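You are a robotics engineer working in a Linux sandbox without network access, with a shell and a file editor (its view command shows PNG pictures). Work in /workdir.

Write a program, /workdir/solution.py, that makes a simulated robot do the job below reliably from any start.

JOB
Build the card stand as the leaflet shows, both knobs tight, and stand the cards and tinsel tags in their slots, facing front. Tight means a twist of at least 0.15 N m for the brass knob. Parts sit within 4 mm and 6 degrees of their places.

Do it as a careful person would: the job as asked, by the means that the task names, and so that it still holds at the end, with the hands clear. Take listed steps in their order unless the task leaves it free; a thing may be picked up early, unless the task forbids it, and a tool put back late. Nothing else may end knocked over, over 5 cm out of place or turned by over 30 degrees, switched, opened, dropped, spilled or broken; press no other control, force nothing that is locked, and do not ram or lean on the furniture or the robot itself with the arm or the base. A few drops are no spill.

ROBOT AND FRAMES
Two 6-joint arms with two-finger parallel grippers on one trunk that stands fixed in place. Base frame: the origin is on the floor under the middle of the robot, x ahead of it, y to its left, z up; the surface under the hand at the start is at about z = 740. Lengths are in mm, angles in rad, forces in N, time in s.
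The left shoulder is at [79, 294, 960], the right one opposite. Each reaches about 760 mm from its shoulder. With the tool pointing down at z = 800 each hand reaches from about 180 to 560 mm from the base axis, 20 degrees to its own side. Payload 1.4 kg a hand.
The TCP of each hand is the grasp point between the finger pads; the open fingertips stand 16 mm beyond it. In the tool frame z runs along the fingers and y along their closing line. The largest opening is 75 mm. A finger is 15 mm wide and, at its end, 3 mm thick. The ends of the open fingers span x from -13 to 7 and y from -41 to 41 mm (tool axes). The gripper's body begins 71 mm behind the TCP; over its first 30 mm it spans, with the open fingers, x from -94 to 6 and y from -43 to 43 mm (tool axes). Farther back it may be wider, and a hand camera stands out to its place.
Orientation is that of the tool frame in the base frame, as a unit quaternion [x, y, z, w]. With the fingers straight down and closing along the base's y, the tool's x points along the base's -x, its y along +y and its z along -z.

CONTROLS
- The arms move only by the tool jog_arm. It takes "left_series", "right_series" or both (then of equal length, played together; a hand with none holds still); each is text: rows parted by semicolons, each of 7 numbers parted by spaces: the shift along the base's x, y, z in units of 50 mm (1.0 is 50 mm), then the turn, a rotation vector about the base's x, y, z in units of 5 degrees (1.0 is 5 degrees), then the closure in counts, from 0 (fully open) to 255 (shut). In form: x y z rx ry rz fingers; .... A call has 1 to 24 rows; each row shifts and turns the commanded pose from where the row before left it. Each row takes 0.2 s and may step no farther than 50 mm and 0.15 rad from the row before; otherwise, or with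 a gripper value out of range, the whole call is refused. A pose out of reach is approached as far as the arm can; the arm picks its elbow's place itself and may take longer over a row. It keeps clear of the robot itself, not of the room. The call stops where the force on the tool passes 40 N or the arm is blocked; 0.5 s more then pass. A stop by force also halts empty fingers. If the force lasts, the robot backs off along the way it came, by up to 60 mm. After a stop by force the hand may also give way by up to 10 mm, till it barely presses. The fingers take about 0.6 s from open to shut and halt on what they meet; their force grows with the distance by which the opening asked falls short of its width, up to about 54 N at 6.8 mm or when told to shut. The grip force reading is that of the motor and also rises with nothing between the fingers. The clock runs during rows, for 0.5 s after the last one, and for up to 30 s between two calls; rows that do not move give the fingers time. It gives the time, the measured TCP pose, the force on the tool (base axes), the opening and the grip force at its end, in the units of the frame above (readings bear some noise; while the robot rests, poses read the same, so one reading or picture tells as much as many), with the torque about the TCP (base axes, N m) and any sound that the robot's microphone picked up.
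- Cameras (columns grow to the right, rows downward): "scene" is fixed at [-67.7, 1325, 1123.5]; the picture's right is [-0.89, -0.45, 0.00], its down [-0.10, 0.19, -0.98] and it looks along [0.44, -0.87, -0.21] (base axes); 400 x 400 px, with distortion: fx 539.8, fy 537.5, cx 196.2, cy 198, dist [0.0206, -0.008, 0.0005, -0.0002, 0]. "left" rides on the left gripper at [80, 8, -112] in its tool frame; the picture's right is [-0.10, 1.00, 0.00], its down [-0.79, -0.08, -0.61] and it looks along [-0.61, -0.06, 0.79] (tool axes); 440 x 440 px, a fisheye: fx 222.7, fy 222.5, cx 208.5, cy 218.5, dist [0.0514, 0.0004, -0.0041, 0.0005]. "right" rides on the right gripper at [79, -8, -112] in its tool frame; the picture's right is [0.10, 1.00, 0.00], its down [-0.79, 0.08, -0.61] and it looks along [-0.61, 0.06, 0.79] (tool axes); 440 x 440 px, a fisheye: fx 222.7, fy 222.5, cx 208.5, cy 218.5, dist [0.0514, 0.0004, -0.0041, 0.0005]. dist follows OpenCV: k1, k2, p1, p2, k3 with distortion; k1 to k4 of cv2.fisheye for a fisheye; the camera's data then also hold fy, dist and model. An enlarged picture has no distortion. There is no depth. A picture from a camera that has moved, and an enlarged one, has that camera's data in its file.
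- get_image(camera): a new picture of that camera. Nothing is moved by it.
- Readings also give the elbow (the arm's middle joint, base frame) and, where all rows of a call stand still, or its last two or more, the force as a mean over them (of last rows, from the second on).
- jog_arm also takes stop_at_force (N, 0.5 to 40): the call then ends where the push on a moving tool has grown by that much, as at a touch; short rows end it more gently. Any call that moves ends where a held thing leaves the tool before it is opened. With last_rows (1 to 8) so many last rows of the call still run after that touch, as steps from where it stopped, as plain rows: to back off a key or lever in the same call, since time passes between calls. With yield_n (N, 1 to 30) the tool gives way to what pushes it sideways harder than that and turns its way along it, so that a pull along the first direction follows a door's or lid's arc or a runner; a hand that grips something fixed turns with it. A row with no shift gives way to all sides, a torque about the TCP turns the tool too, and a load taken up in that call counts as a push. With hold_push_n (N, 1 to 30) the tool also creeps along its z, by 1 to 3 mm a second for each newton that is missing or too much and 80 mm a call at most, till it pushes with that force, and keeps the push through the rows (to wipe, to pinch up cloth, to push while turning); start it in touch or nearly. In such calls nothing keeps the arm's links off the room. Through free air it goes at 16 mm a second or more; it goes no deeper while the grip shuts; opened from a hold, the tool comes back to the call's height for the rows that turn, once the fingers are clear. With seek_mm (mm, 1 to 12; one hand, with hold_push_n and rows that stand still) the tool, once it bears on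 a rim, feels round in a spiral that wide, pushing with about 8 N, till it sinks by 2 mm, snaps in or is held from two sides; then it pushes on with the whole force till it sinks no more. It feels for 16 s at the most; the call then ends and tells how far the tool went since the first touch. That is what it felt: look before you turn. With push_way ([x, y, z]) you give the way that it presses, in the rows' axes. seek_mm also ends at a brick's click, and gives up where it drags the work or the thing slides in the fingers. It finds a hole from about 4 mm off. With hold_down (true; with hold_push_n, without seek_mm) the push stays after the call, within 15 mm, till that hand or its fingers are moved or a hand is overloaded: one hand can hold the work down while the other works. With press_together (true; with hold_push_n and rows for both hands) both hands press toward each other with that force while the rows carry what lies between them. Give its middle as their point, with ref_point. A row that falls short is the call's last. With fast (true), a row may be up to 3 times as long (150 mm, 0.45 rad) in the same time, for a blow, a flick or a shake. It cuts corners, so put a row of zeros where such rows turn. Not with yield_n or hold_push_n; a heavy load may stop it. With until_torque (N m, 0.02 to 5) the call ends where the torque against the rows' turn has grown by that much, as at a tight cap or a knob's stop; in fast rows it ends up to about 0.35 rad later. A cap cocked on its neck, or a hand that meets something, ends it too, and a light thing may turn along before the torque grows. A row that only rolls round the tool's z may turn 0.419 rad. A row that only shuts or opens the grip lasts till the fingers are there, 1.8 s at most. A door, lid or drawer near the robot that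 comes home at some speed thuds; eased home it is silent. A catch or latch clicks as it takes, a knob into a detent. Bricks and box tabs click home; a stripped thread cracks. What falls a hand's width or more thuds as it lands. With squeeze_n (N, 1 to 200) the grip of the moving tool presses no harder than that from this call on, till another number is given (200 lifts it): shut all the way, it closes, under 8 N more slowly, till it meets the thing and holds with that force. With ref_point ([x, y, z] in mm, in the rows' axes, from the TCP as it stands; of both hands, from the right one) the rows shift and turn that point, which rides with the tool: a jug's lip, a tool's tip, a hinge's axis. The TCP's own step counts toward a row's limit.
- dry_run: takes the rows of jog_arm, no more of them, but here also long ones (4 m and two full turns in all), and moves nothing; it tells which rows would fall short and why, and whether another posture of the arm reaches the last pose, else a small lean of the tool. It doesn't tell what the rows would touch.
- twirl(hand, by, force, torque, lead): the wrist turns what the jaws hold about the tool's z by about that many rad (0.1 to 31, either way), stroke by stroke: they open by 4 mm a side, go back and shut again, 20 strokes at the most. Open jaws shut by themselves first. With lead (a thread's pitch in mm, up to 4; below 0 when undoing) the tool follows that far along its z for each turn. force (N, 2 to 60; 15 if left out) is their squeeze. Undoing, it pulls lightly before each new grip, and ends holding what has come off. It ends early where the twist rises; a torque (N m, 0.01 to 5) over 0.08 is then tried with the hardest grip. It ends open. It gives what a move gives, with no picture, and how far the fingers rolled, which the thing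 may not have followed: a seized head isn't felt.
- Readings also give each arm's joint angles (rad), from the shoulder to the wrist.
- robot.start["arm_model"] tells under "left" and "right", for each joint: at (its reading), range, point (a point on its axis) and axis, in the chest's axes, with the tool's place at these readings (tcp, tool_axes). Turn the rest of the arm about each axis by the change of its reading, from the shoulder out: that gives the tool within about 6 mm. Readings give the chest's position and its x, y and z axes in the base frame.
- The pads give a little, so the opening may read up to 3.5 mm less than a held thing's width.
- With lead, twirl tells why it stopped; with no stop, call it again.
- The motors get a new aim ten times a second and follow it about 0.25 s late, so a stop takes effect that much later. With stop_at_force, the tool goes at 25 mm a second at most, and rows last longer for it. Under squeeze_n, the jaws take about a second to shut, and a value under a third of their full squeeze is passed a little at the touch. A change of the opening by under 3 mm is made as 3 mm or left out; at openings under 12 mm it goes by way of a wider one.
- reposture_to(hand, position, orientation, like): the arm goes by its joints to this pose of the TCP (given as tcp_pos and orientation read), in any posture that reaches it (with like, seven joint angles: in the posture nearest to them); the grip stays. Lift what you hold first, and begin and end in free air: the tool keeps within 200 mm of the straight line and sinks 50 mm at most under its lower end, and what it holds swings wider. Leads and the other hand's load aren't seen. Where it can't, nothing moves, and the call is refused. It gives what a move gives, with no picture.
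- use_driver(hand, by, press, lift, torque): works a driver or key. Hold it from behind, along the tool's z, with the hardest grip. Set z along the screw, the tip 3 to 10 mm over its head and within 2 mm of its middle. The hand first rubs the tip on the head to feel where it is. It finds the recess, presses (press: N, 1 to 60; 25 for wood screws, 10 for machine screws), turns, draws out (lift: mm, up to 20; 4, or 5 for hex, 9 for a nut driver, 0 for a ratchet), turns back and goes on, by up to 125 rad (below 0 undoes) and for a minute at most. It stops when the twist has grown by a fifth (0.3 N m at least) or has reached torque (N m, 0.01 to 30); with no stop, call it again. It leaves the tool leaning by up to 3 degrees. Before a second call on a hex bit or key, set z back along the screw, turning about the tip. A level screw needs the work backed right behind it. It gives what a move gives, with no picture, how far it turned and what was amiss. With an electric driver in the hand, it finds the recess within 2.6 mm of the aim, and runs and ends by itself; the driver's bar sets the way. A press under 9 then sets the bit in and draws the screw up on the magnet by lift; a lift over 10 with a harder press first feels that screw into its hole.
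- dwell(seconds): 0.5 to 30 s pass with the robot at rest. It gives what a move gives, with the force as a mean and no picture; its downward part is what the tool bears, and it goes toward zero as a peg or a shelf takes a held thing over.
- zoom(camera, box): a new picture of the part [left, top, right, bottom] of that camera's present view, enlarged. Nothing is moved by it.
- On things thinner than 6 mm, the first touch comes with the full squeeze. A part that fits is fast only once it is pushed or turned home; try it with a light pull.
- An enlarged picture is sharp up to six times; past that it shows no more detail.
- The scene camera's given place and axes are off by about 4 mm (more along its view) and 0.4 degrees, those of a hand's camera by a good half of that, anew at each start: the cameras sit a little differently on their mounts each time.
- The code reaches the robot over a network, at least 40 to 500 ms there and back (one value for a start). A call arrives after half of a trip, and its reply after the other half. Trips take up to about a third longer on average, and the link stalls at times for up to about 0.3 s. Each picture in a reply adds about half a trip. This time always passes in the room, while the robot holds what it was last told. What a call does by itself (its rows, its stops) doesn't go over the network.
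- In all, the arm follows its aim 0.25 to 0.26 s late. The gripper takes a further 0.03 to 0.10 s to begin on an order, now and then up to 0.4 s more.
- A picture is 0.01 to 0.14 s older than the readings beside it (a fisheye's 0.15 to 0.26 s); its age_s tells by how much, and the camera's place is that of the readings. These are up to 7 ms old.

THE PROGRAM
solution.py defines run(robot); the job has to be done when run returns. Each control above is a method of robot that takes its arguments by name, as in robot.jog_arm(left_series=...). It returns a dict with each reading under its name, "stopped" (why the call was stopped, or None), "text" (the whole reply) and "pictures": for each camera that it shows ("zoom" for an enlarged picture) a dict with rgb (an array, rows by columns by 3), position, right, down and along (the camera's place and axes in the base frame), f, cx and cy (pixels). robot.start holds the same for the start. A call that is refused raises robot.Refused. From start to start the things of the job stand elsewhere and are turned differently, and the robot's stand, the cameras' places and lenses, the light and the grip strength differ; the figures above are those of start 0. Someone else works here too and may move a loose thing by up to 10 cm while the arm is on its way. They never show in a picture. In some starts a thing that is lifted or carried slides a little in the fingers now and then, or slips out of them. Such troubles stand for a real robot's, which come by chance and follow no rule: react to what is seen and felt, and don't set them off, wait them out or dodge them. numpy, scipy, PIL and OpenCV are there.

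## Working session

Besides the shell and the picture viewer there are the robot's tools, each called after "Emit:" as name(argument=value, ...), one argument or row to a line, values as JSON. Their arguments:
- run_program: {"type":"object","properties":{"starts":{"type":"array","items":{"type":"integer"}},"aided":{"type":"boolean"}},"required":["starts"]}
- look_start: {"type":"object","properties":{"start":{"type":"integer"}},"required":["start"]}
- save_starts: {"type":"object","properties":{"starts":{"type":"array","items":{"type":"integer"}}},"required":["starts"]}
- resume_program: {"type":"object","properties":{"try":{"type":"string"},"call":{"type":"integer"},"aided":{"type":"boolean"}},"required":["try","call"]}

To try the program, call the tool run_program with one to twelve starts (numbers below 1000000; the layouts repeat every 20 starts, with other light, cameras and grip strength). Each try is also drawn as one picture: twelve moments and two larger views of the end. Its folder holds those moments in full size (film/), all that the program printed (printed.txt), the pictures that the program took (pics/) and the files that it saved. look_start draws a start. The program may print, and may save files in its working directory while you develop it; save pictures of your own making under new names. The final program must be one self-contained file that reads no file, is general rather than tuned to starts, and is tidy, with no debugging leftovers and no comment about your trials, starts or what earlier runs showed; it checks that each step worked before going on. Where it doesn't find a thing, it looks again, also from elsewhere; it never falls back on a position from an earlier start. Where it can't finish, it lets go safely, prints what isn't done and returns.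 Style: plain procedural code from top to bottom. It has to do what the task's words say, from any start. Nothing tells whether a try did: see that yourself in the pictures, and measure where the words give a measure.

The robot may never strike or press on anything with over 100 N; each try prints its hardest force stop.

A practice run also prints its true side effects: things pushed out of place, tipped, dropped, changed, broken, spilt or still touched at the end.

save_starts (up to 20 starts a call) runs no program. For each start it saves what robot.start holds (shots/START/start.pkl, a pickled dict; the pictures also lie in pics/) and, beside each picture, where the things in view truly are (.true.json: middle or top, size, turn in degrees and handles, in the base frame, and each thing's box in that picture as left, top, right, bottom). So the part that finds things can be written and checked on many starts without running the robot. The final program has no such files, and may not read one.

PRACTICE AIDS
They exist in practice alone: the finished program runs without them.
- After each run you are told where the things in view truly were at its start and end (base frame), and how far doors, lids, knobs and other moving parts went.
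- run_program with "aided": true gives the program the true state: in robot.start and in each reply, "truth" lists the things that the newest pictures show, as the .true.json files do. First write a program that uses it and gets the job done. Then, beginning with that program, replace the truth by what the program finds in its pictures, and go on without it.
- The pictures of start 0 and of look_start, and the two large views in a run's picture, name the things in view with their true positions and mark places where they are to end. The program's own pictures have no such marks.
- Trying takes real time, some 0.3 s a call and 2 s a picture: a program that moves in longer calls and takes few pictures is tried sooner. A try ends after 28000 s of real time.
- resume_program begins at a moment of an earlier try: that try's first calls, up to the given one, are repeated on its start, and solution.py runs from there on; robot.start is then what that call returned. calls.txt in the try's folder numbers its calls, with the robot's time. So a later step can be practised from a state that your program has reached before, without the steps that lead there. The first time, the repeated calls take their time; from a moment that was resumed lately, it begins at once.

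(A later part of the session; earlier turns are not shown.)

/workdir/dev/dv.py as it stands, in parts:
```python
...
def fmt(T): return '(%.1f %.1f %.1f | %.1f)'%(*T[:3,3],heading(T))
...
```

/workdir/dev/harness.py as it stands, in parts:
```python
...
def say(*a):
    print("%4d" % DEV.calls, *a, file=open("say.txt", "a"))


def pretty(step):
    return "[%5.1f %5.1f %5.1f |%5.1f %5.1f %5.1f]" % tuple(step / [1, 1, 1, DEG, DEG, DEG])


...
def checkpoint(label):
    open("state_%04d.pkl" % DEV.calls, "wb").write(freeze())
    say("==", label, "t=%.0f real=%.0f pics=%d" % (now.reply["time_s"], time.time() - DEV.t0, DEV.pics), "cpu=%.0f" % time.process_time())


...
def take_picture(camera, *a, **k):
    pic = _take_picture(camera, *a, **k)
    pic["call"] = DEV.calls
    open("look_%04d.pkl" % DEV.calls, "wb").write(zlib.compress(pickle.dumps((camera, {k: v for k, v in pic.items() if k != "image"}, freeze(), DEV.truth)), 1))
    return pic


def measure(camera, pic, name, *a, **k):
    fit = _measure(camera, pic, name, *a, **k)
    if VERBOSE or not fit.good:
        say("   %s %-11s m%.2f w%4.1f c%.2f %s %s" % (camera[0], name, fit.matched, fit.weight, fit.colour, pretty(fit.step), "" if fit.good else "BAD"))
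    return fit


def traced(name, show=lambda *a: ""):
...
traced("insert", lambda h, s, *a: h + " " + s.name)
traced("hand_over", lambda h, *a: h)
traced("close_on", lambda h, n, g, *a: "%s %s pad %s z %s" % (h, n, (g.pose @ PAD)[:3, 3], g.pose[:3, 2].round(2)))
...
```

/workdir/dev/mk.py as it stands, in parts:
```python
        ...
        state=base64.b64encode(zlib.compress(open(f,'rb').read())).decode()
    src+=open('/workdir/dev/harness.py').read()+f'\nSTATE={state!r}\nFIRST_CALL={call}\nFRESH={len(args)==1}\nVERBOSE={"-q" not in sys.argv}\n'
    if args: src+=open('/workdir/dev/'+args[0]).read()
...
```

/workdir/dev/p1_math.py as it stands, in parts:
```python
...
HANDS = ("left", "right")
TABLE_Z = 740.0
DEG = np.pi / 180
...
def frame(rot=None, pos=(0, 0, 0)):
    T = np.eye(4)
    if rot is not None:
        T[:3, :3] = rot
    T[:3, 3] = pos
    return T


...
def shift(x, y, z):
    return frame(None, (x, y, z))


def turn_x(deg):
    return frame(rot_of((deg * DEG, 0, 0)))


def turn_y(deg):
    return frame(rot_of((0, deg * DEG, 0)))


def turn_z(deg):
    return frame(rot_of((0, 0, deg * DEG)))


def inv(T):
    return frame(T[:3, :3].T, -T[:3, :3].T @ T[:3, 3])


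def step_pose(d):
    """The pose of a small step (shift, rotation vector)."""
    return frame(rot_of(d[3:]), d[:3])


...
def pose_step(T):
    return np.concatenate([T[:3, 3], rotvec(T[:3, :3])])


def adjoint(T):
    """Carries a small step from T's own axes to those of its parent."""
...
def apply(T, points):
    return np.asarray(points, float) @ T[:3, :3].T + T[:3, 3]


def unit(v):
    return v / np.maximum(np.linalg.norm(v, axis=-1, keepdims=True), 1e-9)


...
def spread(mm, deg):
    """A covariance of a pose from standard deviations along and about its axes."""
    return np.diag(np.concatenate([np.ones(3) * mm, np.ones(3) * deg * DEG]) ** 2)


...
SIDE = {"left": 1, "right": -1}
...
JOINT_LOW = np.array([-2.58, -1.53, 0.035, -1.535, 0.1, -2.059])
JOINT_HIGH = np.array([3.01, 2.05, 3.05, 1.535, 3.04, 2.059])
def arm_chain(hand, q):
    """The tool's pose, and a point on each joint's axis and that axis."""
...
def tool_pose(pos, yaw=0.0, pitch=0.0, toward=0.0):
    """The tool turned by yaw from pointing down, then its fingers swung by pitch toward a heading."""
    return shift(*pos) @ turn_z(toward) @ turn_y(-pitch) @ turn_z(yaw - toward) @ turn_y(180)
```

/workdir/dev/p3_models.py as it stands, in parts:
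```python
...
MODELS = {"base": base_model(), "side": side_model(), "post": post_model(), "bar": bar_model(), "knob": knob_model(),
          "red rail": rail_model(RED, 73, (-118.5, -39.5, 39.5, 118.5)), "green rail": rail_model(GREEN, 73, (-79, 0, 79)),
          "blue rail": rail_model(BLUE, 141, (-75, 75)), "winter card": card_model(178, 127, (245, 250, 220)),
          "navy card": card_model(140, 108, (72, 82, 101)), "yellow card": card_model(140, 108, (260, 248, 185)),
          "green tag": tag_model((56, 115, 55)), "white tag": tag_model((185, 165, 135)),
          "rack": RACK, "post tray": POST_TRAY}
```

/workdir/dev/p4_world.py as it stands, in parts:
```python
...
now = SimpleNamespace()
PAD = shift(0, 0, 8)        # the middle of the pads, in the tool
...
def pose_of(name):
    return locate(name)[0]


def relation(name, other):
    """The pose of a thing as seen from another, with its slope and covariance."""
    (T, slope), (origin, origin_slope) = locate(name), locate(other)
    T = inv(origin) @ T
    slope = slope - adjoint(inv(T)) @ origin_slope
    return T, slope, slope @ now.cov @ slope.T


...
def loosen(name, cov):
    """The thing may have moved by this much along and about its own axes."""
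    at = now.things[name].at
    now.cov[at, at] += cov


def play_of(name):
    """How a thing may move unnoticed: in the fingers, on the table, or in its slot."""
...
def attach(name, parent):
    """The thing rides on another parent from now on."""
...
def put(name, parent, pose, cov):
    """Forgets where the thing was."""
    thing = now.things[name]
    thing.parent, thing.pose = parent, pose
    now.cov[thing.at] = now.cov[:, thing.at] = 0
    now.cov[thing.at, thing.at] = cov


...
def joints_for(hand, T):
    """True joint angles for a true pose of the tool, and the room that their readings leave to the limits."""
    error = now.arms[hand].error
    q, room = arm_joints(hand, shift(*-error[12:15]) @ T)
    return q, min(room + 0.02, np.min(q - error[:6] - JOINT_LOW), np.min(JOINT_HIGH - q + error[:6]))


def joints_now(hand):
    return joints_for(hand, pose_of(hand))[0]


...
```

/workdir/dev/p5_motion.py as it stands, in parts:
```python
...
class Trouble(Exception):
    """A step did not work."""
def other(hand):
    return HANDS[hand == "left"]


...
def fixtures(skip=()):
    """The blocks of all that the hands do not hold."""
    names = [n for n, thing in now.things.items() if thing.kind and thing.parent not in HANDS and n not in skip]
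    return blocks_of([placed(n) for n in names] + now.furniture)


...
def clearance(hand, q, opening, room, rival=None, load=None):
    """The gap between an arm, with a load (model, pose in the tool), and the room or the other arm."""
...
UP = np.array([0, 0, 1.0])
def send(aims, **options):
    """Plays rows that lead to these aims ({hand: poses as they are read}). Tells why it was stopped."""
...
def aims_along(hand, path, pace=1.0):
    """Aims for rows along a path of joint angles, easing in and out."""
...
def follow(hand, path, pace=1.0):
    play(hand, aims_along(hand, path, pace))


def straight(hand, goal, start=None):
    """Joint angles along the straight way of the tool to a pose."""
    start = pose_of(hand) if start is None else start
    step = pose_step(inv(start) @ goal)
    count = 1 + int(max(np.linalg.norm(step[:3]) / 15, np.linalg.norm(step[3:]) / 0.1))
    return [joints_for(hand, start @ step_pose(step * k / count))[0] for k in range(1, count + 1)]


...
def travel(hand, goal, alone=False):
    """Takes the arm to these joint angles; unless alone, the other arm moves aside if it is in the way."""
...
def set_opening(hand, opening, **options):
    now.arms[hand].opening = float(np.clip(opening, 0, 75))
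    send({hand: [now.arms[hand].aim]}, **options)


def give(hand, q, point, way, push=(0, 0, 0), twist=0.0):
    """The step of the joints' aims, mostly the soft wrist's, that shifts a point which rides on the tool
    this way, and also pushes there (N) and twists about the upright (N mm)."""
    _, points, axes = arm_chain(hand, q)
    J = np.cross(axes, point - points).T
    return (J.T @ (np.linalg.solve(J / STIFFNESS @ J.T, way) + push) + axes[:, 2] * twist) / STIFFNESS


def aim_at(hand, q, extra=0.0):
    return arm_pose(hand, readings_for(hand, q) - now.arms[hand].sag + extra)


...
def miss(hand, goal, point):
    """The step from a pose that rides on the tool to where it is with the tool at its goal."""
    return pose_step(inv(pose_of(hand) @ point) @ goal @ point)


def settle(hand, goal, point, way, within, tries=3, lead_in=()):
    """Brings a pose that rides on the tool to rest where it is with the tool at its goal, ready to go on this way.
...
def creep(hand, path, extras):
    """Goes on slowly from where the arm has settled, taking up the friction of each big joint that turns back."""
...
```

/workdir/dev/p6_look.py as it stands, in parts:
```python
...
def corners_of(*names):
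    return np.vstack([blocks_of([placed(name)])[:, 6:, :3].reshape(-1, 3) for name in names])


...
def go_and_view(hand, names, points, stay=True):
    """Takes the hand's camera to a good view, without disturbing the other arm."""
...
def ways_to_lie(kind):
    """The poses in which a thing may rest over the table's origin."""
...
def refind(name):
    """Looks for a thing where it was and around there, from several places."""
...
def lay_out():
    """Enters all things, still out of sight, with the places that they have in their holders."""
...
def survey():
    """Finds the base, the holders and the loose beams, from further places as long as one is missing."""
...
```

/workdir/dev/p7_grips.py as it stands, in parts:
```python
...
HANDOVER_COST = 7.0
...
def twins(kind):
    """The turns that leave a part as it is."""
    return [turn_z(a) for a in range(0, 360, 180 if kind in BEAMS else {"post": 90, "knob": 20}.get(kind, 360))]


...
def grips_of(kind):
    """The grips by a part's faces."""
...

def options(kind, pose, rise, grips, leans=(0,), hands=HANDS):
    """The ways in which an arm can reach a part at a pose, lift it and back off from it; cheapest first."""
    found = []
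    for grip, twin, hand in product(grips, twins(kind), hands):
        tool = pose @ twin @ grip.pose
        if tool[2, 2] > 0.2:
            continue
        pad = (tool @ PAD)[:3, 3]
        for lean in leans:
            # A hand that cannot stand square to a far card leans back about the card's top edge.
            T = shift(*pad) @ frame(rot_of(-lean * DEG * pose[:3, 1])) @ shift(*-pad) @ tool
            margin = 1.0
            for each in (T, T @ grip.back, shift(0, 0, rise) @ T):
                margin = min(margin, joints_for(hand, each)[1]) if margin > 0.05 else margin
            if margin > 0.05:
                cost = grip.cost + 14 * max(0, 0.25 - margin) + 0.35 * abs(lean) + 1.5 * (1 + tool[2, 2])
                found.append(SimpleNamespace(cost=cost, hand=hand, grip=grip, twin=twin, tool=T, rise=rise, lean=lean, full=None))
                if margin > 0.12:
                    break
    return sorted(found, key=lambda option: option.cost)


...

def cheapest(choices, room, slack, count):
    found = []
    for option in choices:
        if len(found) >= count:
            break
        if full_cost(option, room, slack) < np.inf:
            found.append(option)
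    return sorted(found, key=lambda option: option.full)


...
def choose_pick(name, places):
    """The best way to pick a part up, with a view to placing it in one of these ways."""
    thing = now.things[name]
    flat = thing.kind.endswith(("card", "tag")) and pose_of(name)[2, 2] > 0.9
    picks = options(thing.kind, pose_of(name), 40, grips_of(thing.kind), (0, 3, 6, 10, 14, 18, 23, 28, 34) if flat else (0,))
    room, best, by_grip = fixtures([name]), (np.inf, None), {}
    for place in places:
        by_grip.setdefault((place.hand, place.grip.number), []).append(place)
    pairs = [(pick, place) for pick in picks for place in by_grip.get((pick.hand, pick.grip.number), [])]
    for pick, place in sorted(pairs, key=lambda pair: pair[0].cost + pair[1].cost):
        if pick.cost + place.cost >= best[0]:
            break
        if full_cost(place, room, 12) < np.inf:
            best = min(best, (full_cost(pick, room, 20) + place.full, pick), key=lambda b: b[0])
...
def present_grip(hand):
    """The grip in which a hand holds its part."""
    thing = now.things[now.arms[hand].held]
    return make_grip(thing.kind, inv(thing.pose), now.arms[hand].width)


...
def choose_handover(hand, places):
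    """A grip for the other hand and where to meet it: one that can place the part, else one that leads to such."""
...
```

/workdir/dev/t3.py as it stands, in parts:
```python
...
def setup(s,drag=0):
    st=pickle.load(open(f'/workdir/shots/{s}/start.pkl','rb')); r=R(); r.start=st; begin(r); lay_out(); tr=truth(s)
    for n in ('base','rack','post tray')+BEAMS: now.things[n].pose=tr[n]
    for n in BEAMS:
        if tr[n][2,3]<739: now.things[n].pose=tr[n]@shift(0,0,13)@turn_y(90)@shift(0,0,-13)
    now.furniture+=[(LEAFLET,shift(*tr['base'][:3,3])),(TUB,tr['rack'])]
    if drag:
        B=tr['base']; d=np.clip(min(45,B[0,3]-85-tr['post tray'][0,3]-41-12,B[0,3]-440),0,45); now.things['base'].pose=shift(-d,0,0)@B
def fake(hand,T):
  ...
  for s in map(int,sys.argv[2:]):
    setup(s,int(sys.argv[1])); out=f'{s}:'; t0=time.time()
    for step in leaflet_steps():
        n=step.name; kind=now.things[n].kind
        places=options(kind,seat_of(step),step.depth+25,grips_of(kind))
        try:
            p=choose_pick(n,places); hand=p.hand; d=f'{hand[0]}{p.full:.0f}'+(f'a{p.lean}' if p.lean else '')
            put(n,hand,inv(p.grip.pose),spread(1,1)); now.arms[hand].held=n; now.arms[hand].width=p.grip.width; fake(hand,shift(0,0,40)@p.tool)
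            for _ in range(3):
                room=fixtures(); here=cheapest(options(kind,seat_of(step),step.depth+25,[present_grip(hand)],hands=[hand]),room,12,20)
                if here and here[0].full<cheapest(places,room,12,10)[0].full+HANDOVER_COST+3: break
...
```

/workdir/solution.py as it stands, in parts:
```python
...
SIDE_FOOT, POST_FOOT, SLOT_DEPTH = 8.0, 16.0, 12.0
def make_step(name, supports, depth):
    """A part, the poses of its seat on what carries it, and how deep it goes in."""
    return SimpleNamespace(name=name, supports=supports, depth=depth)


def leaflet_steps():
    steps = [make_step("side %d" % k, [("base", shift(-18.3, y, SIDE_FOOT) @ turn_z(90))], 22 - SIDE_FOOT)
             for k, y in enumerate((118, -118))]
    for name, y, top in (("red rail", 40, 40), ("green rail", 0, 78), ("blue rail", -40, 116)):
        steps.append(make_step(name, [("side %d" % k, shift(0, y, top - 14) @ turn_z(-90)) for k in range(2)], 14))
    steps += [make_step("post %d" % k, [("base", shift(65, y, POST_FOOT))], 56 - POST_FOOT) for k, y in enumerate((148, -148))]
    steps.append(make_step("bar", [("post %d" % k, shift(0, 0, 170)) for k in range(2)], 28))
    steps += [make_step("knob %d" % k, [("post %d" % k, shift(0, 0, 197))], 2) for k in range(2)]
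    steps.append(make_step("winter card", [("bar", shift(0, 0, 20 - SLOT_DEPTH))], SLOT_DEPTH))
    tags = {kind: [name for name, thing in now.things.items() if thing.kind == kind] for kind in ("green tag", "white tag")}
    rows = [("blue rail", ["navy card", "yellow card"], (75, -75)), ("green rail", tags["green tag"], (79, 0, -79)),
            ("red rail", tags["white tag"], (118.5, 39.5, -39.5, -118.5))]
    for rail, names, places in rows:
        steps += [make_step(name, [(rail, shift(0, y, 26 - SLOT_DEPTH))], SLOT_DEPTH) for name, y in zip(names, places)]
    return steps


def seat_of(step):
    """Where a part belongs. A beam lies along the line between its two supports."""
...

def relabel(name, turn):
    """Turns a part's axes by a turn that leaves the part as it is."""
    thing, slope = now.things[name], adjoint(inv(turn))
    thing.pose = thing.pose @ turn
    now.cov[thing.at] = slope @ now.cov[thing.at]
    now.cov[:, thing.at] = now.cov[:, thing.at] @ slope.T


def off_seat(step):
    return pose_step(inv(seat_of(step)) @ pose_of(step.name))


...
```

```bash
cd /workdir/dev; python3 - <<'E'
def sub(f,a,b,cnt=1):
    s=open(f).read(); assert a in s,(f,a); open(f,'w').write(s.replace(a,b,cnt))
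s=open('p7_grips.py').read()
a=s.index('def options('); b=s.index('def cheapest')
s=s[:a]+'''def options(kind, pose, rise, grips, swings=(), hands=HANDS):
    """The ways in which an arm can reach a part at a pose, lift it, back off from it and turn it so; cheapest first."""
    found = []
    for grip, twin, hand in product(grips, twins(kind), hands):
        tool = pose @ twin @ grip.pose
        if tool[2, 2] > 0.2:
            continue
        poses = [tool, tool @ grip.back, shift(0, 0, rise) @ tool] + [pose @ turn_z(a) @ twin @ grip.pose for a in swings]
        margin = 1.0
        for T in poses:
            margin = min(margin, joints_for(hand, T)[1]) if margin > 0.05 else margin
        if margin > 0.05:
            cost = grip.cost + 14 * max(0, 0.25 - margin) + 1.5 * (1 + tool[2, 2])
            found.append(SimpleNamespace(cost=cost, hand=hand, grip=grip, twin=twin, tool=tool, poses=poses, full=None))
    return sorted(found, key=lambda option: option.cost)


def full_cost(option, room, slack):
    """An option's cost with its nearness to other things; slack is how much wider than the part the jaws stand."""
    if option.full is None:
        least, opening = 10.0, option.grip.width + slack
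        for T in option.poses + [option.tool @ shift(0, 0, -20)]:
            if least > 1:
                least = min(least, clearance(option.hand, joints_for(option.hand, T)[0], opening, room))
        option.full = option.cost + 0.45 * (10 - least) if least > 1 else np.inf
    return option.full


'''+s[b:]
s=s.replace('''    flat = thing.kind.endswith(("card", "tag")) and pose_of(name)[2, 2] > 0.9
    picks = options(thing.kind, pose_of(name), 40, grips_of(thing.kind), (0, 3, 6, 10, 14, 18, 23, 28, 34) if flat else (0,))
''','''    picks = options(thing.kind, pose_of(name), 40, grips_of(thing.kind))
''')
s=s.replace('''    steps += [make_step("knob %d" % k, [("post %d" % k, shift(0, 0, 197))], 2) for k in range(2)]''','''    steps += [make_step("knob %d" % k, [("post %d" % k, shift(0, 0, 190))], 8) for k in range(2)]''')
s=s.replace('''    rows = [("blue rail", ["navy card", "yellow card"], (75, -75)), ("green rail", tags["green tag"], (79, 0, -79)),
            ("red rail", tags["white tag"], (118.5, 39.5, -39.5, -118.5))]
    for rail, names, places in rows:
        steps += [make_step(name, [(rail, shift(0, y, 26 - SLOT_DEPTH))], SLOT_DEPTH) for name, y in zip(names, places)]
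''','''    rows = [("blue rail", ["navy card", "yellow card"], (75, -75), 2), ("green rail", tags["green tag"], (79, 0, -79), 1),
            ("red rail", tags["white tag"], (118.5, 39.5, -39.5, -118.5), 0)]
    for rail, names, places, lean in rows:
        # Leaning forward within the slot's play keeps the hand off the cards behind.
        steps += [make_step(name, [(rail, shift(0, y, 26 - SLOT_DEPTH) @ turn_y(-lean))], SLOT_DEPTH) for name, y in zip(names, places)]
''')
s=s.replace('''def relabel(name''','''def places_for(step, grips, hands=HANDS):
    kind = now.things[step.name].kind
    return options(kind, seat_of(step), step.depth + 25, grips, (-35, -70) if kind == "knob" else (), hands)


def relabel(name''')
open('p7_grips.py','w').write(s)
E
cat > p8_job.py <<'E'


# ---------------------------------------------------------------- taking hold and letting go

def look(camera, names, points):
    """Measures these things in one picture. Gives their fits."""
    pic = take_picture(camera, points)
    return [measure(camera, pic, name) for name in names]


def pinch(hand, goal, back, width, within=2):
    """Brings the open hand, which stands off from a pose, to that pose and shuts it on something so wide.
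    Gives how far from the pose it was."""
    settle(hand, goal, PAD, goal[:3, 2], (within,) * 3, 3, straight(hand, goal, goal @ back))
    off = pose_step(inv(goal) @ pose_of(hand))
    if np.linalg.norm(off[:3]) > 6:
        raise Trouble("the %s hand does not get to its grip" % hand)
    set_opening(hand, 0)
    if not width - 4.5 < now.reply[hand + "_width"] < width + 4:
        raise Trouble("the %s hand did not shut on what it should" % hand)
    return off


def release(hand, opening, back):
    """Takes the strain off the arm, opens the fingers and draws the hand back."""
    send({hand: aims_along(hand, [joints_now(hand)])[-1:]})
    set_opening(hand, opening)
    follow(hand, straight(hand, pose_of(hand) @ back), 0.4)


def close_on(hand, name, grip):
    arm = now.arms[hand]
    try:
        held = grip.pose @ step_pose(pinch(hand, pose_of(name) @ grip.pose, grip.back, grip.width) * (1, 0, 1, 0, 1, 0))
    except Trouble:
        release(hand, grip.width + 20, grip.back)
        raise
    turn = adjoint(held @ PAD)
    doubt = np.diag(np.linalg.solve(turn, np.linalg.solve(turn, relation(name, hand)[2]).T)) * (2, 0, 2, 0, 2, 0)
    put(name, hand, inv(held), turn @ (spread((1.5, 0.4, 1.5), (0.7, 1.5, 0.7)) + np.diag(doubt)) @ turn.T)
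    arm.held, arm.width = name, grip.width


def pick_up(name, places):
    thing = now.things[name]
    if thing.parent is None:
        refind(name)
    pick = choose_pick(name, places)
    hand = pick.hand
    relabel(name, pick.twin)
    now.arms[hand].opening = pick.grip.width + 20
    travel(hand, joints_for(hand, pick.tool @ pick.grip.back)[0])
    pic = take_picture(hand, corners_of(name), 30)
    if thing.parent:
        measure(hand, pic, thing.parent, whole=True)
    if not measure(hand, pic, name).good:
        raise Trouble("the %s is not where it was" % name)
    close_on(hand, name, pick.grip)
    follow(hand, straight(hand, shift(0, 0, 40) @ pose_of(hand)), 0.35)
    return hand


def let_go(hand, parent):
    arm, back = now.arms[hand], present_grip(hand).back
    attach(arm.held, parent)
    arm.held = None
    release(hand, arm.width + 12, back)


def hand_over(hand, grip, meeting):
    taker, name = other(hand), now.arms[hand].held
    travel(hand, meeting)
    now.arms[taker].opening = grip.width + 20
    travel(taker, joints_for(taker, pose_of(name) @ grip.pose @ grip.back)[0], alone=True)
    fits = [look(camera, [name], corners_of(name))[0] for camera in (hand, taker)]
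    if not any(fit.good for fit in fits):
        raise Trouble("the %s is not seen in the hand" % name)
    back = present_grip(hand).back
    close_on(taker, name, grip)
    now.arms[hand].held = None
    set_opening(hand, now.arms[hand].width + 16)
    follow(hand, straight(hand, pose_of(hand) @ back), 0.4)
    return taker


# ---------------------------------------------------------------- sliding the base and the rack within reach

def slide(name, grips, width, slack, goals):
    """Takes a thing that stands on the table in these grips ({hand: the tool's pose in it}) and slides it to each goal."""
    back = shift(0, 0, -40)
    for hand, grip in grips.items():
        now.arms[hand].opening = width + slack
        travel(hand, joints_for(hand, pose_of(name) @ grip @ back)[0])
        if not measure(hand, take_picture(hand), name, whole=True).good:
            raise Trouble("the %s is not where it was" % name)
    start = pose_of(name)
    try:
        for hand, grip in grips.items():
            pinch(hand, start @ grip, back, width, slack / 5)
        for goal in goals:
            step, push = pose_step(inv(start) @ goal), 3.5 * unit((goal - start)[:3, 3])
            poses = [start @ step_pose(step * part) for part in np.linspace(0, 1, 3 + int(np.linalg.norm(step[:3]) / 6))[1:]]
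            lags = {hand: np.zeros(3) for hand in grips}
            for _ in range(4):
                aims = {hand: [] for hand in grips}
                for (hand, grip), T in product(grips.items(), poses):
                    q = joints_for(hand, T @ grip)[0]
                    aims[hand].append(aim_at(hand, q, give(hand, q, (T @ grip @ PAD)[:3, 3], lags[hand], push)))
                if send(aims):
                    raise Trouble("the %s does not slide" % name)
                short = {hand: ((goal @ grip - pose_of(hand)) @ PAD)[:3, 3] * (1, 1, 0) for hand, grip in grips.items()}
                say("     short", short, now.reply[hand + "_width"])
                if max(map(np.linalg.norm, short.values())) < 5:
                    break
                lags, poses = {hand: lags[hand] + np.clip(short[hand], -20, 20) for hand in grips}, [goal] * 3
            start = goal
    finally:
        for hand in grips:
            release(hand, width + slack, back)
        put(name, None, start, spread((8, 8, 2), (0.3, 0.3, 2)))
    refind(name)


def draw_base():
    """Slides the base toward the robot by its two sockets, so that the hands reach the top bar. The post tray
    in front of it is moved along only where that is needed, and by 3 cm at the most."""
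    base = pose_of("base")
    touch = apply(pose_of("post tray"), [(41, -162, 0), (41, 106, 0)])[:, 0] + 85
    x = max(455, min(touch.max() + 12, 480), touch.mean() - 18)
    if x > base[0, 3] - 12:
        return
    grips = {hand: shift(65, 148 * SIDE[hand], 44) @ tool_pose((0, 0, 0), 0, 45) @ inv(PAD) for hand in HANDS}
    stops = [x - 12, x] if x < touch.max() + 8 else [x]
    slide("base", grips, 32, 26, [shift(stop, base[1, 3], base[2, 3]) for stop in stops])
    if len(stops) > 1:
        refind("post tray")


def slide_rack(goal):
    """Slides the rack by the wall in front of its first slot."""
    if np.linalg.norm((goal - pose_of("rack"))[:2, 3]) > 20:
        slide("rack", {"right": shift(-20, 38, 17) @ tool_pose((0, 0, 0), -90) @ inv(PAD)}, 30, 6, [goal])


# ---------------------------------------------------------------- setting a part into its seat

def glide(hand, step, pivot, poses, sweep, push=(0, 0, 0), twist=0.0, period=6):
    """Leads a pose that rides on the held part through these poses over its seat, pushing (N), while the wrist
    sweeps it to and fro (mm across and along) and twists it (N mm)."""
    seat, tool, path, extras = seat_of(step), inv(now.things[step.name].pose @ pivot), [], []
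    for k, pose in enumerate(poses):
        phase, fade = 2 * np.pi * (k + 1) / period, min(1, (len(poses) - 1 - k) / 3)
        way = np.array([np.sin(phase), np.cos(phase), 0]) * (*sweep, 0) * fade
        path.append(joints_for(hand, seat @ pose @ tool)[0])
        extras.append(give(hand, path[-1], (seat @ pose)[:3, 3], seat[:3, :3] @ way, seat[:3, :3] @ push * min(1, (k + 1) / 4),
                           twist * np.sin(0.6 * phase) * fade))
    creep(hand, path, extras)
    say("     glide ", pretty(pose_step(inv(seat) @ pose_of(step.name) @ pivot)), np.array(end_heights(step)), now.reply[hand + "_contact_force"])


def ramp(start, end, count):
    """Poses from one (y, z, tilt) to another."""
    return [shift(0, y, z) @ turn_x(tilt) for y, z, tilt in np.linspace(start, end, count + 1)[1:]]


def end_heights(step):
    """How high the two ends of a part's foot stand over its seat."""
    half = min(MODELS[now.things[step.name].kind]["high"][1], 148 if step.name == "bar" else 118)
    return apply(inv(seat_of(step)) @ pose_of(step.name), [(0, -half, 0), (0, half, 0)])[:, 2]


def is_seated(step):
    off = off_seat(step)
    say("   seated?", step.name, pretty(off), end_heights(step))
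    return np.all(np.abs(off[:2]) < 3.5) and np.abs(end_heights(step)).max() < 3 and np.linalg.norm(off[3:5]) < 6 * DEG


def hover(hand, step, pivot, pose, recheck, within):
    """Brings a pose that rides on the held part to rest at a pose over its seat, by the cameras."""
    def goal():
        point = now.things[step.name].pose @ pivot
        return seat_of(step) @ pose @ inv(point), point

    settle(hand, *goal(), -UP, (4, 4, 3), 2)
    recheck()
    if np.any(np.abs(miss(hand, *goal())[:3]) > within) or np.linalg.norm(miss(hand, *goal())[3:]) > 0.6 * DEG:
        settle(hand, *goal(), -UP, within, 3)


def slot_in(hand, step, recheck):
    """Dips one corner of a flat part into its slot, slides it to the slot's end, and rights the part."""
    half, rim = MODELS[now.things[step.name].kind]["high"][1], step.depth
    end = np.sign(apply(inv(seat_of(step)), arm_chain(hand, joints_now(hand))[1][4])[1])
    corner, tilt, inset, wall = shift(0, end * half, 0), -end * min(4, np.degrees(4 / half)), end * (half - 4), end * (half + 1.5)
    hover(hand, step, corner, shift(0, inset, rim + 4) @ turn_x(tilt), recheck, (1.2, 2, 1.5))
    glide(hand, step, corner, ramp((inset, rim + 3, tilt), (inset, rim - 6, tilt), 21), (5, 1))
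    if end_heights(step).min() > rim - 2:
        return False
    for push in (1.0, 2.0):
        poses = ramp((inset, rim - 5, tilt), (wall, rim - 4, tilt), 5) + ramp((wall, rim - 4, tilt), (wall, rim - 5, 0), 11)
        glide(hand, step, corner, poses, (2.5, 1), (0, end * push, 0), period=4)
        if end_heights(step).max() < rim - 2:
            glide(hand, step, np.eye(4), ramp((0, rim - 5, 0), (0, -1, 0), 9), (2.5, 2), period=4)
            return True
    return False


def lay_in(hand, step, recheck):
    """Lowers a rail into the notches of the sides, feeling to and fro for them."""
    rim = step.depth
    hover(hand, step, np.eye(4), shift(0, 0, rim + 4), recheck, (1, 1.2, 2.5))
    glide(hand, step, np.eye(4), ramp((0, rim + 3, 0), (0, 10, 0), 5) + ramp((0, 10, 0), (0, 2, 0), 19), (4.5, 1.5), twist=90)
    if end_heights(step).max() > 6.5:
        return False
    glide(hand, step, np.eye(4), ramp((0, 2, 0), (0, -3, 0), 8), (2.5, 2.5), period=4)
    return True


def drop_in(hand, step, recheck):
    """Lowers a post into its socket, feeling round for it."""
    rim = step.depth
    hover(hand, step, np.eye(4), shift(0, 0, rim + 4), recheck, (1, 1, 2))
    glide(hand, step, np.eye(4), ramp((0, rim + 3, 0), (0, rim - 8, 0), 20), (2.2, 2.2), period=4)
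    if end_heights(step).max() > rim - 4:
        return False
    glide(hand, step, np.eye(4), ramp((0, rim - 8, 0), (0, 0, 0), 16), (2, 2), period=4)
    return True


def thread_on(hand, step, recheck):
    """Lowers the bar over both studs, feeling round for them."""
    rim = step.depth
    hover(hand, step, np.eye(4), shift(0, 0, rim + 4), recheck, (0.8, 0.8, 2))
    glide(hand, step, np.eye(4), ramp((0, rim + 3, 0), (0, rim - 3, 0), 8), (0, 0))
    if end_heights(step).max() > rim - 2:
        glide(hand, step, np.eye(4), ramp((0, rim - 3, 0), (0, rim - 6, 0), 24), (7, 7), twist=120, period=5)
    if end_heights(step).max() > rim - 3:
        return False
    glide(hand, step, np.eye(4), ramp((0, rim - 6, 0), (0, -1, 0), 18), (1.5, 1.5), period=4)
    return True


def come_over(hand, step):
    """Brings the held part over its seat and the other hand's camera to a view of both.
    Gives the tool's pose there, and a function that measures them with some cameras."""
    name, watcher = step.name, other(hand)
    thing, supports = now.things[name], [n for n, _ in step.supports]
    above = seat_of(step) @ shift(0, 0, step.depth + 22) @ inv(thing.pose)
    travel(hand, joints_for(hand, above)[0])
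    low, high = MODELS[thing.kind]["low"], MODELS[thing.kind]["high"]
    points = apply(seat_of(step), list(product((-15, 15), (low[1] - 12, high[1] + 12), (-10, step.depth + 25 + min(high[2], 100)))))
    landmarks = ["bar"] + supports if thing.kind == "knob" else supports
    go_and_view(watcher, [name] + landmarks, points)

    def recheck(cameras=(hand, watcher)):
        fits = np.array([[fit.good for fit in look(camera, landmarks + [name], points)] for camera in cameras])
        if not fits[:, -1].any():
            raise Trouble("the %s is not seen" % name)
        if not fits[:, :-1].any():
            raise Trouble("the place for the %s is not seen" % name)

    recheck()
    return above, recheck


def insert(hand, step):
    name, kind = step.name, now.things[step.name].kind
    above, recheck = come_over(hand, step)
    way_in = lay_in if kind.endswith("rail") else {"post": drop_in, "bar": thread_on}.get(kind, slot_in)
    for _ in range(3):
        down = way_in(hand, step, recheck)
        loosen(name, play_of(name) / 4)
        if down:
            recheck()
            if is_seated(step):
                break
        follow(hand, straight(hand, above), 0.3)
    else:
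        raise Trouble("the %s does not go in" % name)
    let_go(hand, step.supports[0][0] if len(step.supports) == 1 else "base")
    loosen(name, play_of(name))
    recheck([other(hand)])
    if not is_seated(step):
        raise Trouble("the %s does not sit right" % name)


# ---------------------------------------------------------------- one step of the leaflet

def do_step(step):
    name = step.name
    places = places_for(step, grips_of(now.things[name].kind))
    hand = now.things[name].parent if now.things[name].parent in HANDS else pick_up(name, places)
    for _ in range(3):
        room = fixtures()
        here = cheapest(places_for(step, [present_grip(hand)], [hand]), room, 12, 20)
        if here and here[0].full < min([p.full for p in cheapest(places, room, 12, 10)], default=np.inf) + HANDOVER_COST + 3:
            break
        passing = choose_handover(hand, places)
        if passing is None or (here and here[0].full < passing[0] + HANDOVER_COST):
            break
        hand, here = hand_over(hand, *passing[1:]), None
    if not here:
        raise Trouble("no way to place the " + name)
    relabel(name, inv(here[0].twin))
    (screw_on if now.things[name].kind == "knob" else insert)(hand, step)


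def take_stock(name):
    """After a trouble, finds out whether a part is still in the hand, and else where it is."""
    thing = now.things[name]
    hand = thing.parent
    if hand in HANDS:
        loosen(name, play_of(name))
        if now.reply[hand + "_width"] > now.arms[hand].width - 4.5 and look(hand, [name], corners_of(name))[0].good:
            return refind("base")
        attach(name, None)
        now.arms[hand].held = None
        middle = corners_of(name).mean(0)
        put(name, None, shift(middle[0], middle[1], TABLE_Z) @ ways_to_lie(thing.kind)[0], spread(30, 20))
    refind(name)


def try_to(action, name, *arguments):
    """Tells whether an action on a thing worked within a few attempts."""
    for attempt in range(4):
        try:
            if attempt:
                take_stock(name)
            action(*arguments)
            return True
        except (Trouble, now.robot.Refused) as trouble:
            print("%s: %s" % (name, trouble))
            say("TROUBLE", name, trouble)
    return False
E
cat > x1.py <<'E'
def screw_on(hand, step):
    raise SystemError("knob")

def experiment():
    lay_out(); survey()
    home = pose_of("rack")
    assert try_to(draw_base, "base")
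    steps=leaflet_steps()
    for k in (1,0,2,3,4,5,6,7): assert try_to(do_step, steps[k].name, steps[k])
    checkpoint("rack")
    take_picture("scene")
    try_to(slide_rack, "rack", shift(min(0, 265 - home[0, 3]), 0, 0) @ home)
E
python3 - <<'E'
def sub(f,a,b,cnt=1):
    s=open(f).read(); assert a in s,(f,a); open(f,'w').write(s.replace(a,b,cnt))
sub('harness.py','''traced("hand_over"''','''traced("refind", lambda n: n)
traced("slide", lambda n, g, w, s, goals: "%s %s" % (n, [T[:2, 3] for T in goals]))
traced("hand_over"''')
sub('t3.py',"places=options(kind,seat_of(step),step.depth+25,grips_of(kind))","places=places_for(step,grips_of(kind))")
sub('t3.py',"+(f'a{p.lean}' if p.lean else '')","")
sub('t3.py',"options(kind,seat_of(step),step.depth+25,[present_grip(hand)],hands=[hand])","places_for(step,[present_grip(hand)],[hand])")
sub('t3.py',"""        B=tr['base']; d=np.clip(min(45,B[0,3]-85-tr['post tray'][0,3]-41-12,B[0,3]-440),0,45); now.things['base'].pose=shift(-d,0,0)@B""",
"""        B=tr['base']; touch=apply(pose_of("post tray"), [(41, -162, 0), (41, 106, 0)])[:, 0] + 85
        x = max(455, min(touch.max() + 12, 480), touch.mean() - 18)
        if x<B[0,3]-12:
            now.things['base'].pose=shift(x,B[1,3],740)
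            if x<touch.max()+8: now.things['post tray'].pose=shift(x-12-85-41,tr['post tray'][1,3],740)""")
sub('t3.py',"        n=step.name; kind","        if step.name=='winter card' and pose_of('rack')[0,3]>285: now.things['rack'].pose[0,3]=265\n        n=step.name; kind")
sub('t3.py',"out=f'{s}:'","out=f'{s} {fmt(pose_of(\"base\"))}:'")
E
(python3 t3.py 1 0 1 2 3 4 5 6 7 8 9 > /tmp/a.txt 2>&1 &  python3 t3.py 1 10 11 12 13 14 15 16 17 18 19 > /tmp/b.txt 2>&1; wait); cat /tmp/a.txt /tmp/b.txt
```

```text
Traceback (most recent call last):
  File "/workdir/dev/t3.py", line 20, in <module>
    for step in leaflet_steps():
                ^^^^^^^^^^^^^
NameError: name 'leaflet_steps' is not defined
Traceback (most recent call last):
  File "/workdir/dev/t3.py", line 20, in <module>
    for step in leaflet_steps():
                ^^^^^^^^^^^^^
NameError: name 'leaflet_steps' is not defined
```

```bash
cd /workdir/dev; grep -c "SIDE_FOOT" p7_grips.py; cat >> p7_grips.py <<'E'


# ---------------------------------------------------------------- the places in the stand

SIDE_FOOT, POST_FOOT, SLOT_DEPTH = 8.0, 26.0, 12.0


def make_step(name, supports, depth):
    """A part, the poses of its seat on what carries it, and how deep it goes in."""
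    return SimpleNamespace(name=name, supports=supports, depth=depth)


def leaflet_steps():
    steps = [make_step("side %d" % k, [("base", shift(-18.3, y, SIDE_FOOT) @ turn_z(90))], 22 - SIDE_FOOT)
             for k, y in enumerate((118, -118))]
    for name, y, top in (("red rail", 40, 40), ("green rail", 0, 78), ("blue rail", -40, 116)):
        steps.append(make_step(name, [("side %d" % k, shift(0, y, top - 14) @ turn_z(-90)) for k in range(2)], 14))
    steps += [make_step("post %d" % k, [("base", shift(65, y, POST_FOOT))], 56 - POST_FOOT) for k, y in enumerate((148, -148))]
    steps.append(make_step("bar", [("post %d" % k, shift(0, 0, 170)) for k in range(2)], 28))
    steps += [make_step("knob %d" % k, [("post %d" % k, shift(0, 0, 190))], 8) for k in range(2)]
    steps.append(make_step("winter card", [("bar", shift(0, 0, 20 - SLOT_DEPTH))], SLOT_DEPTH))
    tags = {kind: [name for name, thing in now.things.items() if thing.kind == kind] for kind in ("green tag", "white tag")}
    rows = [("blue rail", ["navy card", "yellow card"], (75, -75), 2), ("green rail", tags["green tag"], (79, 0, -79), 1),
            ("red rail", tags["white tag"], (118.5, 39.5, -39.5, -118.5), 0)]
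    for rail, names, places, lean in rows:
        # Leaning forward within the slot's play keeps the hand off the cards behind.
        steps += [make_step(name, [(rail, shift(0, y, 26 - SLOT_DEPTH) @ turn_y(-lean))], SLOT_DEPTH) for name, y in zip(names, places)]
    return steps


def seat_of(step):
    """Where a part belongs. A beam lies along the line between its two supports."""
    poses = [pose_of(name) @ T for name, T in step.supports]
    if len(poses) == 1:
        return poses[0]
    along = unit((poses[0] - poses[1])[:3, 3] * (1, 1, 0))
    return frame(np.array([np.cross(along, (0, 0, 1)), along, (0, 0, 1)]).T, (poses[0] + poses[1])[:3, 3] / 2)


def places_for(step, grips, hands=HANDS):
    kind = now.things[step.name].kind
    return options(kind, seat_of(step), step.depth + 25, grips, (-35, -70) if kind == "knob" else (), hands)


def relabel(name, turn):
    """Turns a part's axes by a turn that leaves the part as it is."""
    thing, slope = now.things[name], adjoint(inv(turn))
    thing.pose = thing.pose @ turn
    now.cov[thing.at] = slope @ now.cov[thing.at]
    now.cov[:, thing.at] = now.cov[:, thing.at] @ slope.T


def off_seat(step):
    return pose_step(inv(seat_of(step)) @ pose_of(step.name))
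E
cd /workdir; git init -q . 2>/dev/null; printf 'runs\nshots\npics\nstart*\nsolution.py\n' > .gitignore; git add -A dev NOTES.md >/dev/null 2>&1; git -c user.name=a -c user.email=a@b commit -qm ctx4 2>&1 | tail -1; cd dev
(python3 t3.py 1 0 1 2 3 4 5 6 7 8 9 > /tmp/a.txt 2>&1 &  python3 t3.py 1 10 11 12 13 14 15 16 17 18 19 > /tmp/b.txt 2>&1; wait); cat /tmp/a.txt /tmp/b.txt
```

```text
0
bash: line 261: git: command not found
0 (460.4 12.0 740.0 | 0.0): s0=r2H>0/45 s1=r0>0/15 r=l0>0/0 g=l0>0/15 b=r4>0/30 p0=r9H>0/30 p1=l10>2/90 b=l0H>1/60 k0=l3>X k1=r3>X w=NOPICK n=r0H>1/60 y=r1>5/15 t0=r1>6/30 t3=r0>3/30 t5=r0>2/15 t1=r1>2/30 t2=r0>2/15 t4=r0>2/0 t6=r0>0/0 18s
1 (480.0 -62.0 740.0 | 0.0): s0=r4>0/30 s1=r0>0/15 r=l0>0/15 g=l3>0/30 b=NOPICK p0=r9H>0/45 p1=l9H>0/30 b=l0H>1/90 k0=l3>X k1=r3>X w=r4H>2/75 n=r1H>1/60 y=r0HH>3/30 t0=r3>4/30 t3=r0>3/15 t5=r0>2/15 t1=l4>1/60 t2=r0>2/15 t4=r0>0/0 t6=r0>0/15 22s
2 (489.4 -75.0 740.0 | 0.0): s0=r4>0/30 s1=r0>0/15 r=l1>2/15 g=l0>1/30 b=l3>0/45 p0=r9H>0/45 p1=l10H>0/30 b=l1H>1/90 k0=l3>X k1=r3>X w=r4H>1/75 n=r1H>2/60 y=r0HH>6/30 t0=r5>3/30 t3=r0>4/15 t5=r0>2/15 t1=r0>4/15 t2=r0>2/15 t4=r0>0/0 t6=r0>0/15 22s
3 (480.0 101.0 740.0 | 0.0): s0=r2H>0/45 s1=r0>0/15 r=l7>0/30 g=l0>0/15 b=l0>0/30 p0=r10H>0/30 p1=l9H>0/45 b=l1H>1/90 k0=l3>X k1=r3>X w=r4H>X n=r0HHH>X y=r0HH>0/45 t0=r1H>2/45 t3=l0>3/30 t5=r0>4/30 t1=l5>0/15 t2=l0>2/30 t4=r0>2/30 t6=r0>0/15 27s
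4 (481.7 47.0 740.0 | 0.0): s0=r1H>0/45 s1=r0>0/15 r=l0>0/0 g=l0>0/15 b=l0>0/30 p0=r10H>0/30 p1=l9H>0/30 b=l0H>2/90 k0=l3>X k1=r3>X w=NOPICK n=r0H>3/60 y=r0HH>1/30 t0=r1H>2/60 t3=r0>5/30 t5=r0>3/30 t1=r3>4/45 t2=r0>2/30 t4=r0>2/15 t6=r0>0/15 25s
5 (424.0 97.0 740.0 | 1.0): s0=r2H>0/45 s1=r0>0/15 r=l0>0/0 g=l0>0/0 b=l0>0/15 p0=l9H>3/75 p1=l9H>0/30 b=l0H>1/60 k0=l4>X k1=r3>X w=r1HH>1/60 n=r2H>4/45 y=r0>4/30 t0=r1H>2/60 t3=l0>3/30 t5=r0>3/15 t1=r2>4/45 t2=r0>2/30 t4=r0>2/15 t6=r0>0/15 24s
6 (480.0 36.0 740.0 | 0.0): s0=r2H>0/45 s1=r0>0/15 r=l0>0/0 g=l0>0/15 b=l0>0/30 p0=r10H>0/30 p1=l9H>0/30 b=l1H>2/90 k0=l3>X k1=r3>X w=NOPICK n=r0H>2/60 y=r9>5/45 t0=r1H>2/60 t3=r0>4/30 t5=r0>3/30 t1=l5>0/30 t2=r0>2/30 t4=r0>2/15 t6=r0>0/15 24s
7 (468.7 15.0 740.0 | 0.0): s0=r3H>0/45 s1=r0>0/15 r=l0>0/0 g=l0>0/15 b=l0>0/30 p0=r9H>0/30 p1=l10>2/90 b=l1H>1/90 k0=l3>X k1=r3>X w=r5H>3/75 n=r0H>1/60 y=r0HH>1/30 t0=r0H>2/60 t3=r0>3/30 t5=r0>2/15 t1=r1>3/30 t2=r0>2/30 t4=r0>2/15 t6=r0>0/0 26s
8 (470.8 44.0 740.0 | 0.0): s0=r2H>0/45 s1=r0>0/15 r=l0>0/0 g=l6H>0/30 b=l0>0/30 p0=r9H>0/30 p1=l10>2/90 b=l1H>1/90 k0=l3>X k1=r3>X w=NOPICK n=r0H>2/60 y=r4>5/30 t0=r1H>2/60 t3=r0>4/30 t5=r0>3/30 t1=r2>4/45 t2=r0>2/30 t4=r0>2/15 t6=r0>0/15 28s
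9 (436.0 119.0 740.0 | 4.0): s0=r2H>0/45 s1=r0>0/15 r=l0>0/0 g=l2>0/0 b=l0>0/15 p0=NOPICK p1=l10H>0/45 b=l0H>2/90 k0=l4>X k1=r3>X w=r1H>X n=r2H>3/45 y=r3>5/30 t0=r1H>2/60 t3=l0>3/30 t5=r0>3/30 t1=r2>5/45 t2=l1>2/15 t4=r0>2/15 t6=r0>0/15 21s
10 (480.0 -2.0 740.0 | 0.0): s0=r1H>1/60 s1=r0>0/15 r=l0>0/0 g=l0>0/15 b=l0>2/30 p0=r9H>1/45 p1=l10>2/90 b=l1H>2/90 k0=l3>X k1=r3>X w=NOPICK n=r0H>1/60 y=r0HH>2/60 t0=r0H>2/60 t3=r0>3/30 t5=r0>3/15 t1=r1>3/30 t2=r0>2/30 t4=r0>2/15 t6=r0>0/15 32s
11 (480.0 119.0 740.0 | 0.0): s0=r2H>0/45 s1=r0>0/15 r=l0>0/0 g=l0>0/0 b=l0>0/30 p0=r10H>0/30 p1=l9H>0/45 b=l0H>1/90 k0=l3>X k1=r3>X w=r4HH>1/75 n=r0HHH>X y=r0HH>1/45 t0=r1H>2/45 t3=l0>3/30 t5=r0>5/30 t1=l4>0/15 t2=l0>2/30 t4=r0>2/30 t6=r0>0/15 27s
12 (467.3 24.0 740.0 | 0.0): s0=r2H>0/45 s1=r0>0/15 r=l0>0/0 g=l0>0/15 b=l0>0/30 p0=r9H>0/30 p1=l10>2/90 b=l1H>2/90 k0=l3>X k1=r3>X w=NOPICK n=r0H>2/60 y=r6>3/15 t0=r1H>2/60 t3=r0>3/30 t5=r0>3/15 t1=r1>4/30 t2=r0>2/30 t4=r0>2/15 t6=r0>0/0 20s
13 (428.0 97.0 740.0 | -2.0): s0=r2H>0/45 s1=r0>0/15 r=l0>0/0 g=l0>0/0 b=l0>0/15 p0=l9H>3/75 p1=l10>2/90 b=l0H>1/60 k0=l4>X k1=r3>X w=r2HH>1/60 n=r1H>6/45 y=r0>4/30 t0=r1H>2/45 t3=l0>3/30 t5=r0>2/15 t1=r2>4/45 t2=r0>2/30 t4=r0>2/15 t6=r0>0/15 18s
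14 (507.4 -41.0 740.0 | 0.0): s0=r4>2/30 s1=r0>0/15 r=l1>1/15 g=l0>1/30 b=l3>0/45 p0=r9H>0/45 p1=l10H>0/30 b=l1H>1/90 k0=l3>X k1=r3>X w=r3H>4/75 n=r1H>1/60 y=r0HH>4/60 t0=r1H>2/45 t3=r1>3/30 t5=r0>3/15 t1=l4>2/75 t2=r0>2/15 t4=r0>2/15 t6=r0>0/15 23s
15 (480.0 135.0 740.0 | 0.0): s0=r2H>0/45 s1=r0>1/15 r=l0>0/0 g=l3>0/30 b=l0>0/15 p0=l11>1/75 p1=l10>2/90 b=l0H>1/90 k0=l3>X k1=r3>X w=r2HH>1/75 n=r0H>X y=r2H>6/30 t0=r1>X t3=l0>3/30 t5=r0>6/30 t1=l2>0/0 t2=l0>2/15 t4=r0>2/30 t6=r0>0/15 18s
16 (455.0 71.0 740.0 | 0.0): s0=r2H>0/45 s1=r0>0/15 r=l0>0/0 g=l0>0/0 b=l0>0/15 p0=l11>1/75 p1=l10>2/90 b=l0H>1/60 k0=l3>X k1=r3>X w=NOPICK n=r0H>3/60 y=r4>2/15 t0=r1H>2/60 t3=r0>4/30 t5=r0>3/30 t1=r2>4/45 t2=r0>2/30 t4=r0>2/15 t6=r0>0/15 15s
17 (472.3 -41.0 740.0 | 0.0): s0=r4>0/30 s1=r0>0/15 r=l1>0/15 g=l0>0/30 b=l1>1/30 p0=r9H>0/30 p1=l9H>0/30 b=l1H>1/90 k0=l3>X k1=r3>X w=r4H>2/75 n=r0H>2/75 y=r0HH>2/30 t0=r5>4/30 t3=r0>3/15 t5=r0>2/15 t1=r2>2/30 t2=r0>2/15 t4=r0>1/0 t6=r0>0/0 23s
18 (437.0 104.0 740.0 | 2.0): s0=r2H>0/45 s1=r0>0/15 r=l0>0/0 g=l0>0/0 b=l0>0/15 p0=l13>X p1=l10>2/90 b=l0H>1/60 k0=l4>X k1=r3>X w=r1HH>1/75 n=r1H>3/45 y=r1>5/30 t0=r1H>2/45 t3=l0>3/30 t5=r0>3/30 t1=r2>5/45 t2=r0>3/30 t4=r0>2/15 t6=r0>0/15 20s
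19 (407.0 -16.0 740.0 | -5.0): s0=r4>0/30 s1=r0>0/0 r=l0>0/0 g=l0>0/15 b=l0>0/15 p0=NOPICK p1=r10H>1/60 b=l0H>1/60 k0=NOPICK k1=r4>4/15 w=r4H>3/75 n=r0H>1/60 y=r0>4/15 t0=r0>3/15 t3=r0>2/15 t5=r0>2/15 t1=r1>2/30 t2=r0>2/15 t4=r0>2/15 t6=r0>0/30 17s
```

```bash
cd /workdir; mkdir -p bak; cp -r dev bak/dev_a; cd dev; cat > t8.py <<'E'
exec(open('t3.py').read().split("if __name__")[0])
setup(5)
for x,y in ((545,180),(572,107),(545,280),(545,20),(480,150)):
    print(x,y)
    for pitch in (15,30,45,60,75):
        row=''
        for th in range(-120,121,10):
            q,m=joints_for('left',shift(x,y,970)@tool_pose((0,0,0),th,pitch,th)@inv(PAD))
            lim=np.argmin(np.minimum(q-JOINT_LOW,JOINT_HIGH-q)); far=m<np.minimum(q-JOINT_LOW,JOINT_HIGH-q).min()-0.001
            row+=('#' if m>.12 else '+' if m>.05 else ('r' if far else str(lim+1)))
        row+='   '
        for th in range(-120,121,10):
            q,m=joints_for('left',shift(x,y,970)@tool_pose((0,0,0),th+180,pitch,th)@inv(PAD))
            lim=np.argmin(np.minimum(q-JOINT_LOW,JOINT_HIGH-q)); far=m<np.minimum(q-JOINT_LOW,JOINT_HIGH-q).min()-0.001
            row+=('#' if m>.12 else '+' if m>.05 else ('r' if far else str(lim+1)))
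        print('  ',pitch,row)
E
python3 t8.py
```

```text
545 180
   15 444rrrrrrrrrrrrrrrr444444   rr444666666666666444rrrrr
   30 rr444############4444rrrr   rr44#+66666666666#44rrrrr
   45 rr44##############444rrrr   rr44#+66666666666#+4rrrrr
   60 r444##############444rrrr   r444#666666666666##44rrrr
   75 4444##############4444rrr   r444#666666666666#444rrrr
572 107
   15 rrrrrrrrrrrrrrrrrrrrrrrrr   rrrrr46666666664rrrrrrrrr
   30 rrrrrrrr++#++rrrrrrrrrrrr   rrrr+66666666666+rrrrrrrr
   45 rrrrr###########rrrrrrrrr   rrr4#66666666666#4rrrrrrr
   60 rrrr#############rrrrrrrr   rrr#+66666666666++rrrrrrr
   75 rrr##############rrrrrrrr   rrr#6666666666666#rrrrrrr
545 280
   15 4444444444444444444444444   rr4444+66666666666+444rrr
   30 444444#############444444   rr444##66666666666#+44rrr
   45 r4444##############+444rr   rr444##66666666666##44rrr
   60 r4444###############444rr   rr444#+66666666666##444rr
   75 44444###############4444r   r4444#666666666666+#444rr
545 20
   15 rrrrrrrrrrrrrrrrrrrrrrrrr   rrrrr666666666rrrrrrrrrrr
   30 rrrrrrrrrrrrrrrrrrrrrrrrr   rrr4666666666664rrrrrrrrr
   45 rrrr###########rrrrrrrrrr   rrr#66666666666#rrrrrrrrr
   60 rrr#############rrrrrrrrr   rrr+66666666666+rrrrrrrrr
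   75 rrr#############rrrrrrrrr   rr+6666666666666+rrrrrrrr
480 150
   15 4444+###########+44444444   444##66666666666##444444r
   30 444###############4444444   44+##66666666666##+4444rr
   45 444###############4444444   44+##66666666666##+4444rr
   60 444###############4444444   444##66666666666##44444rr
   75 444###############4444444   444#+66666666666+#444444r
```

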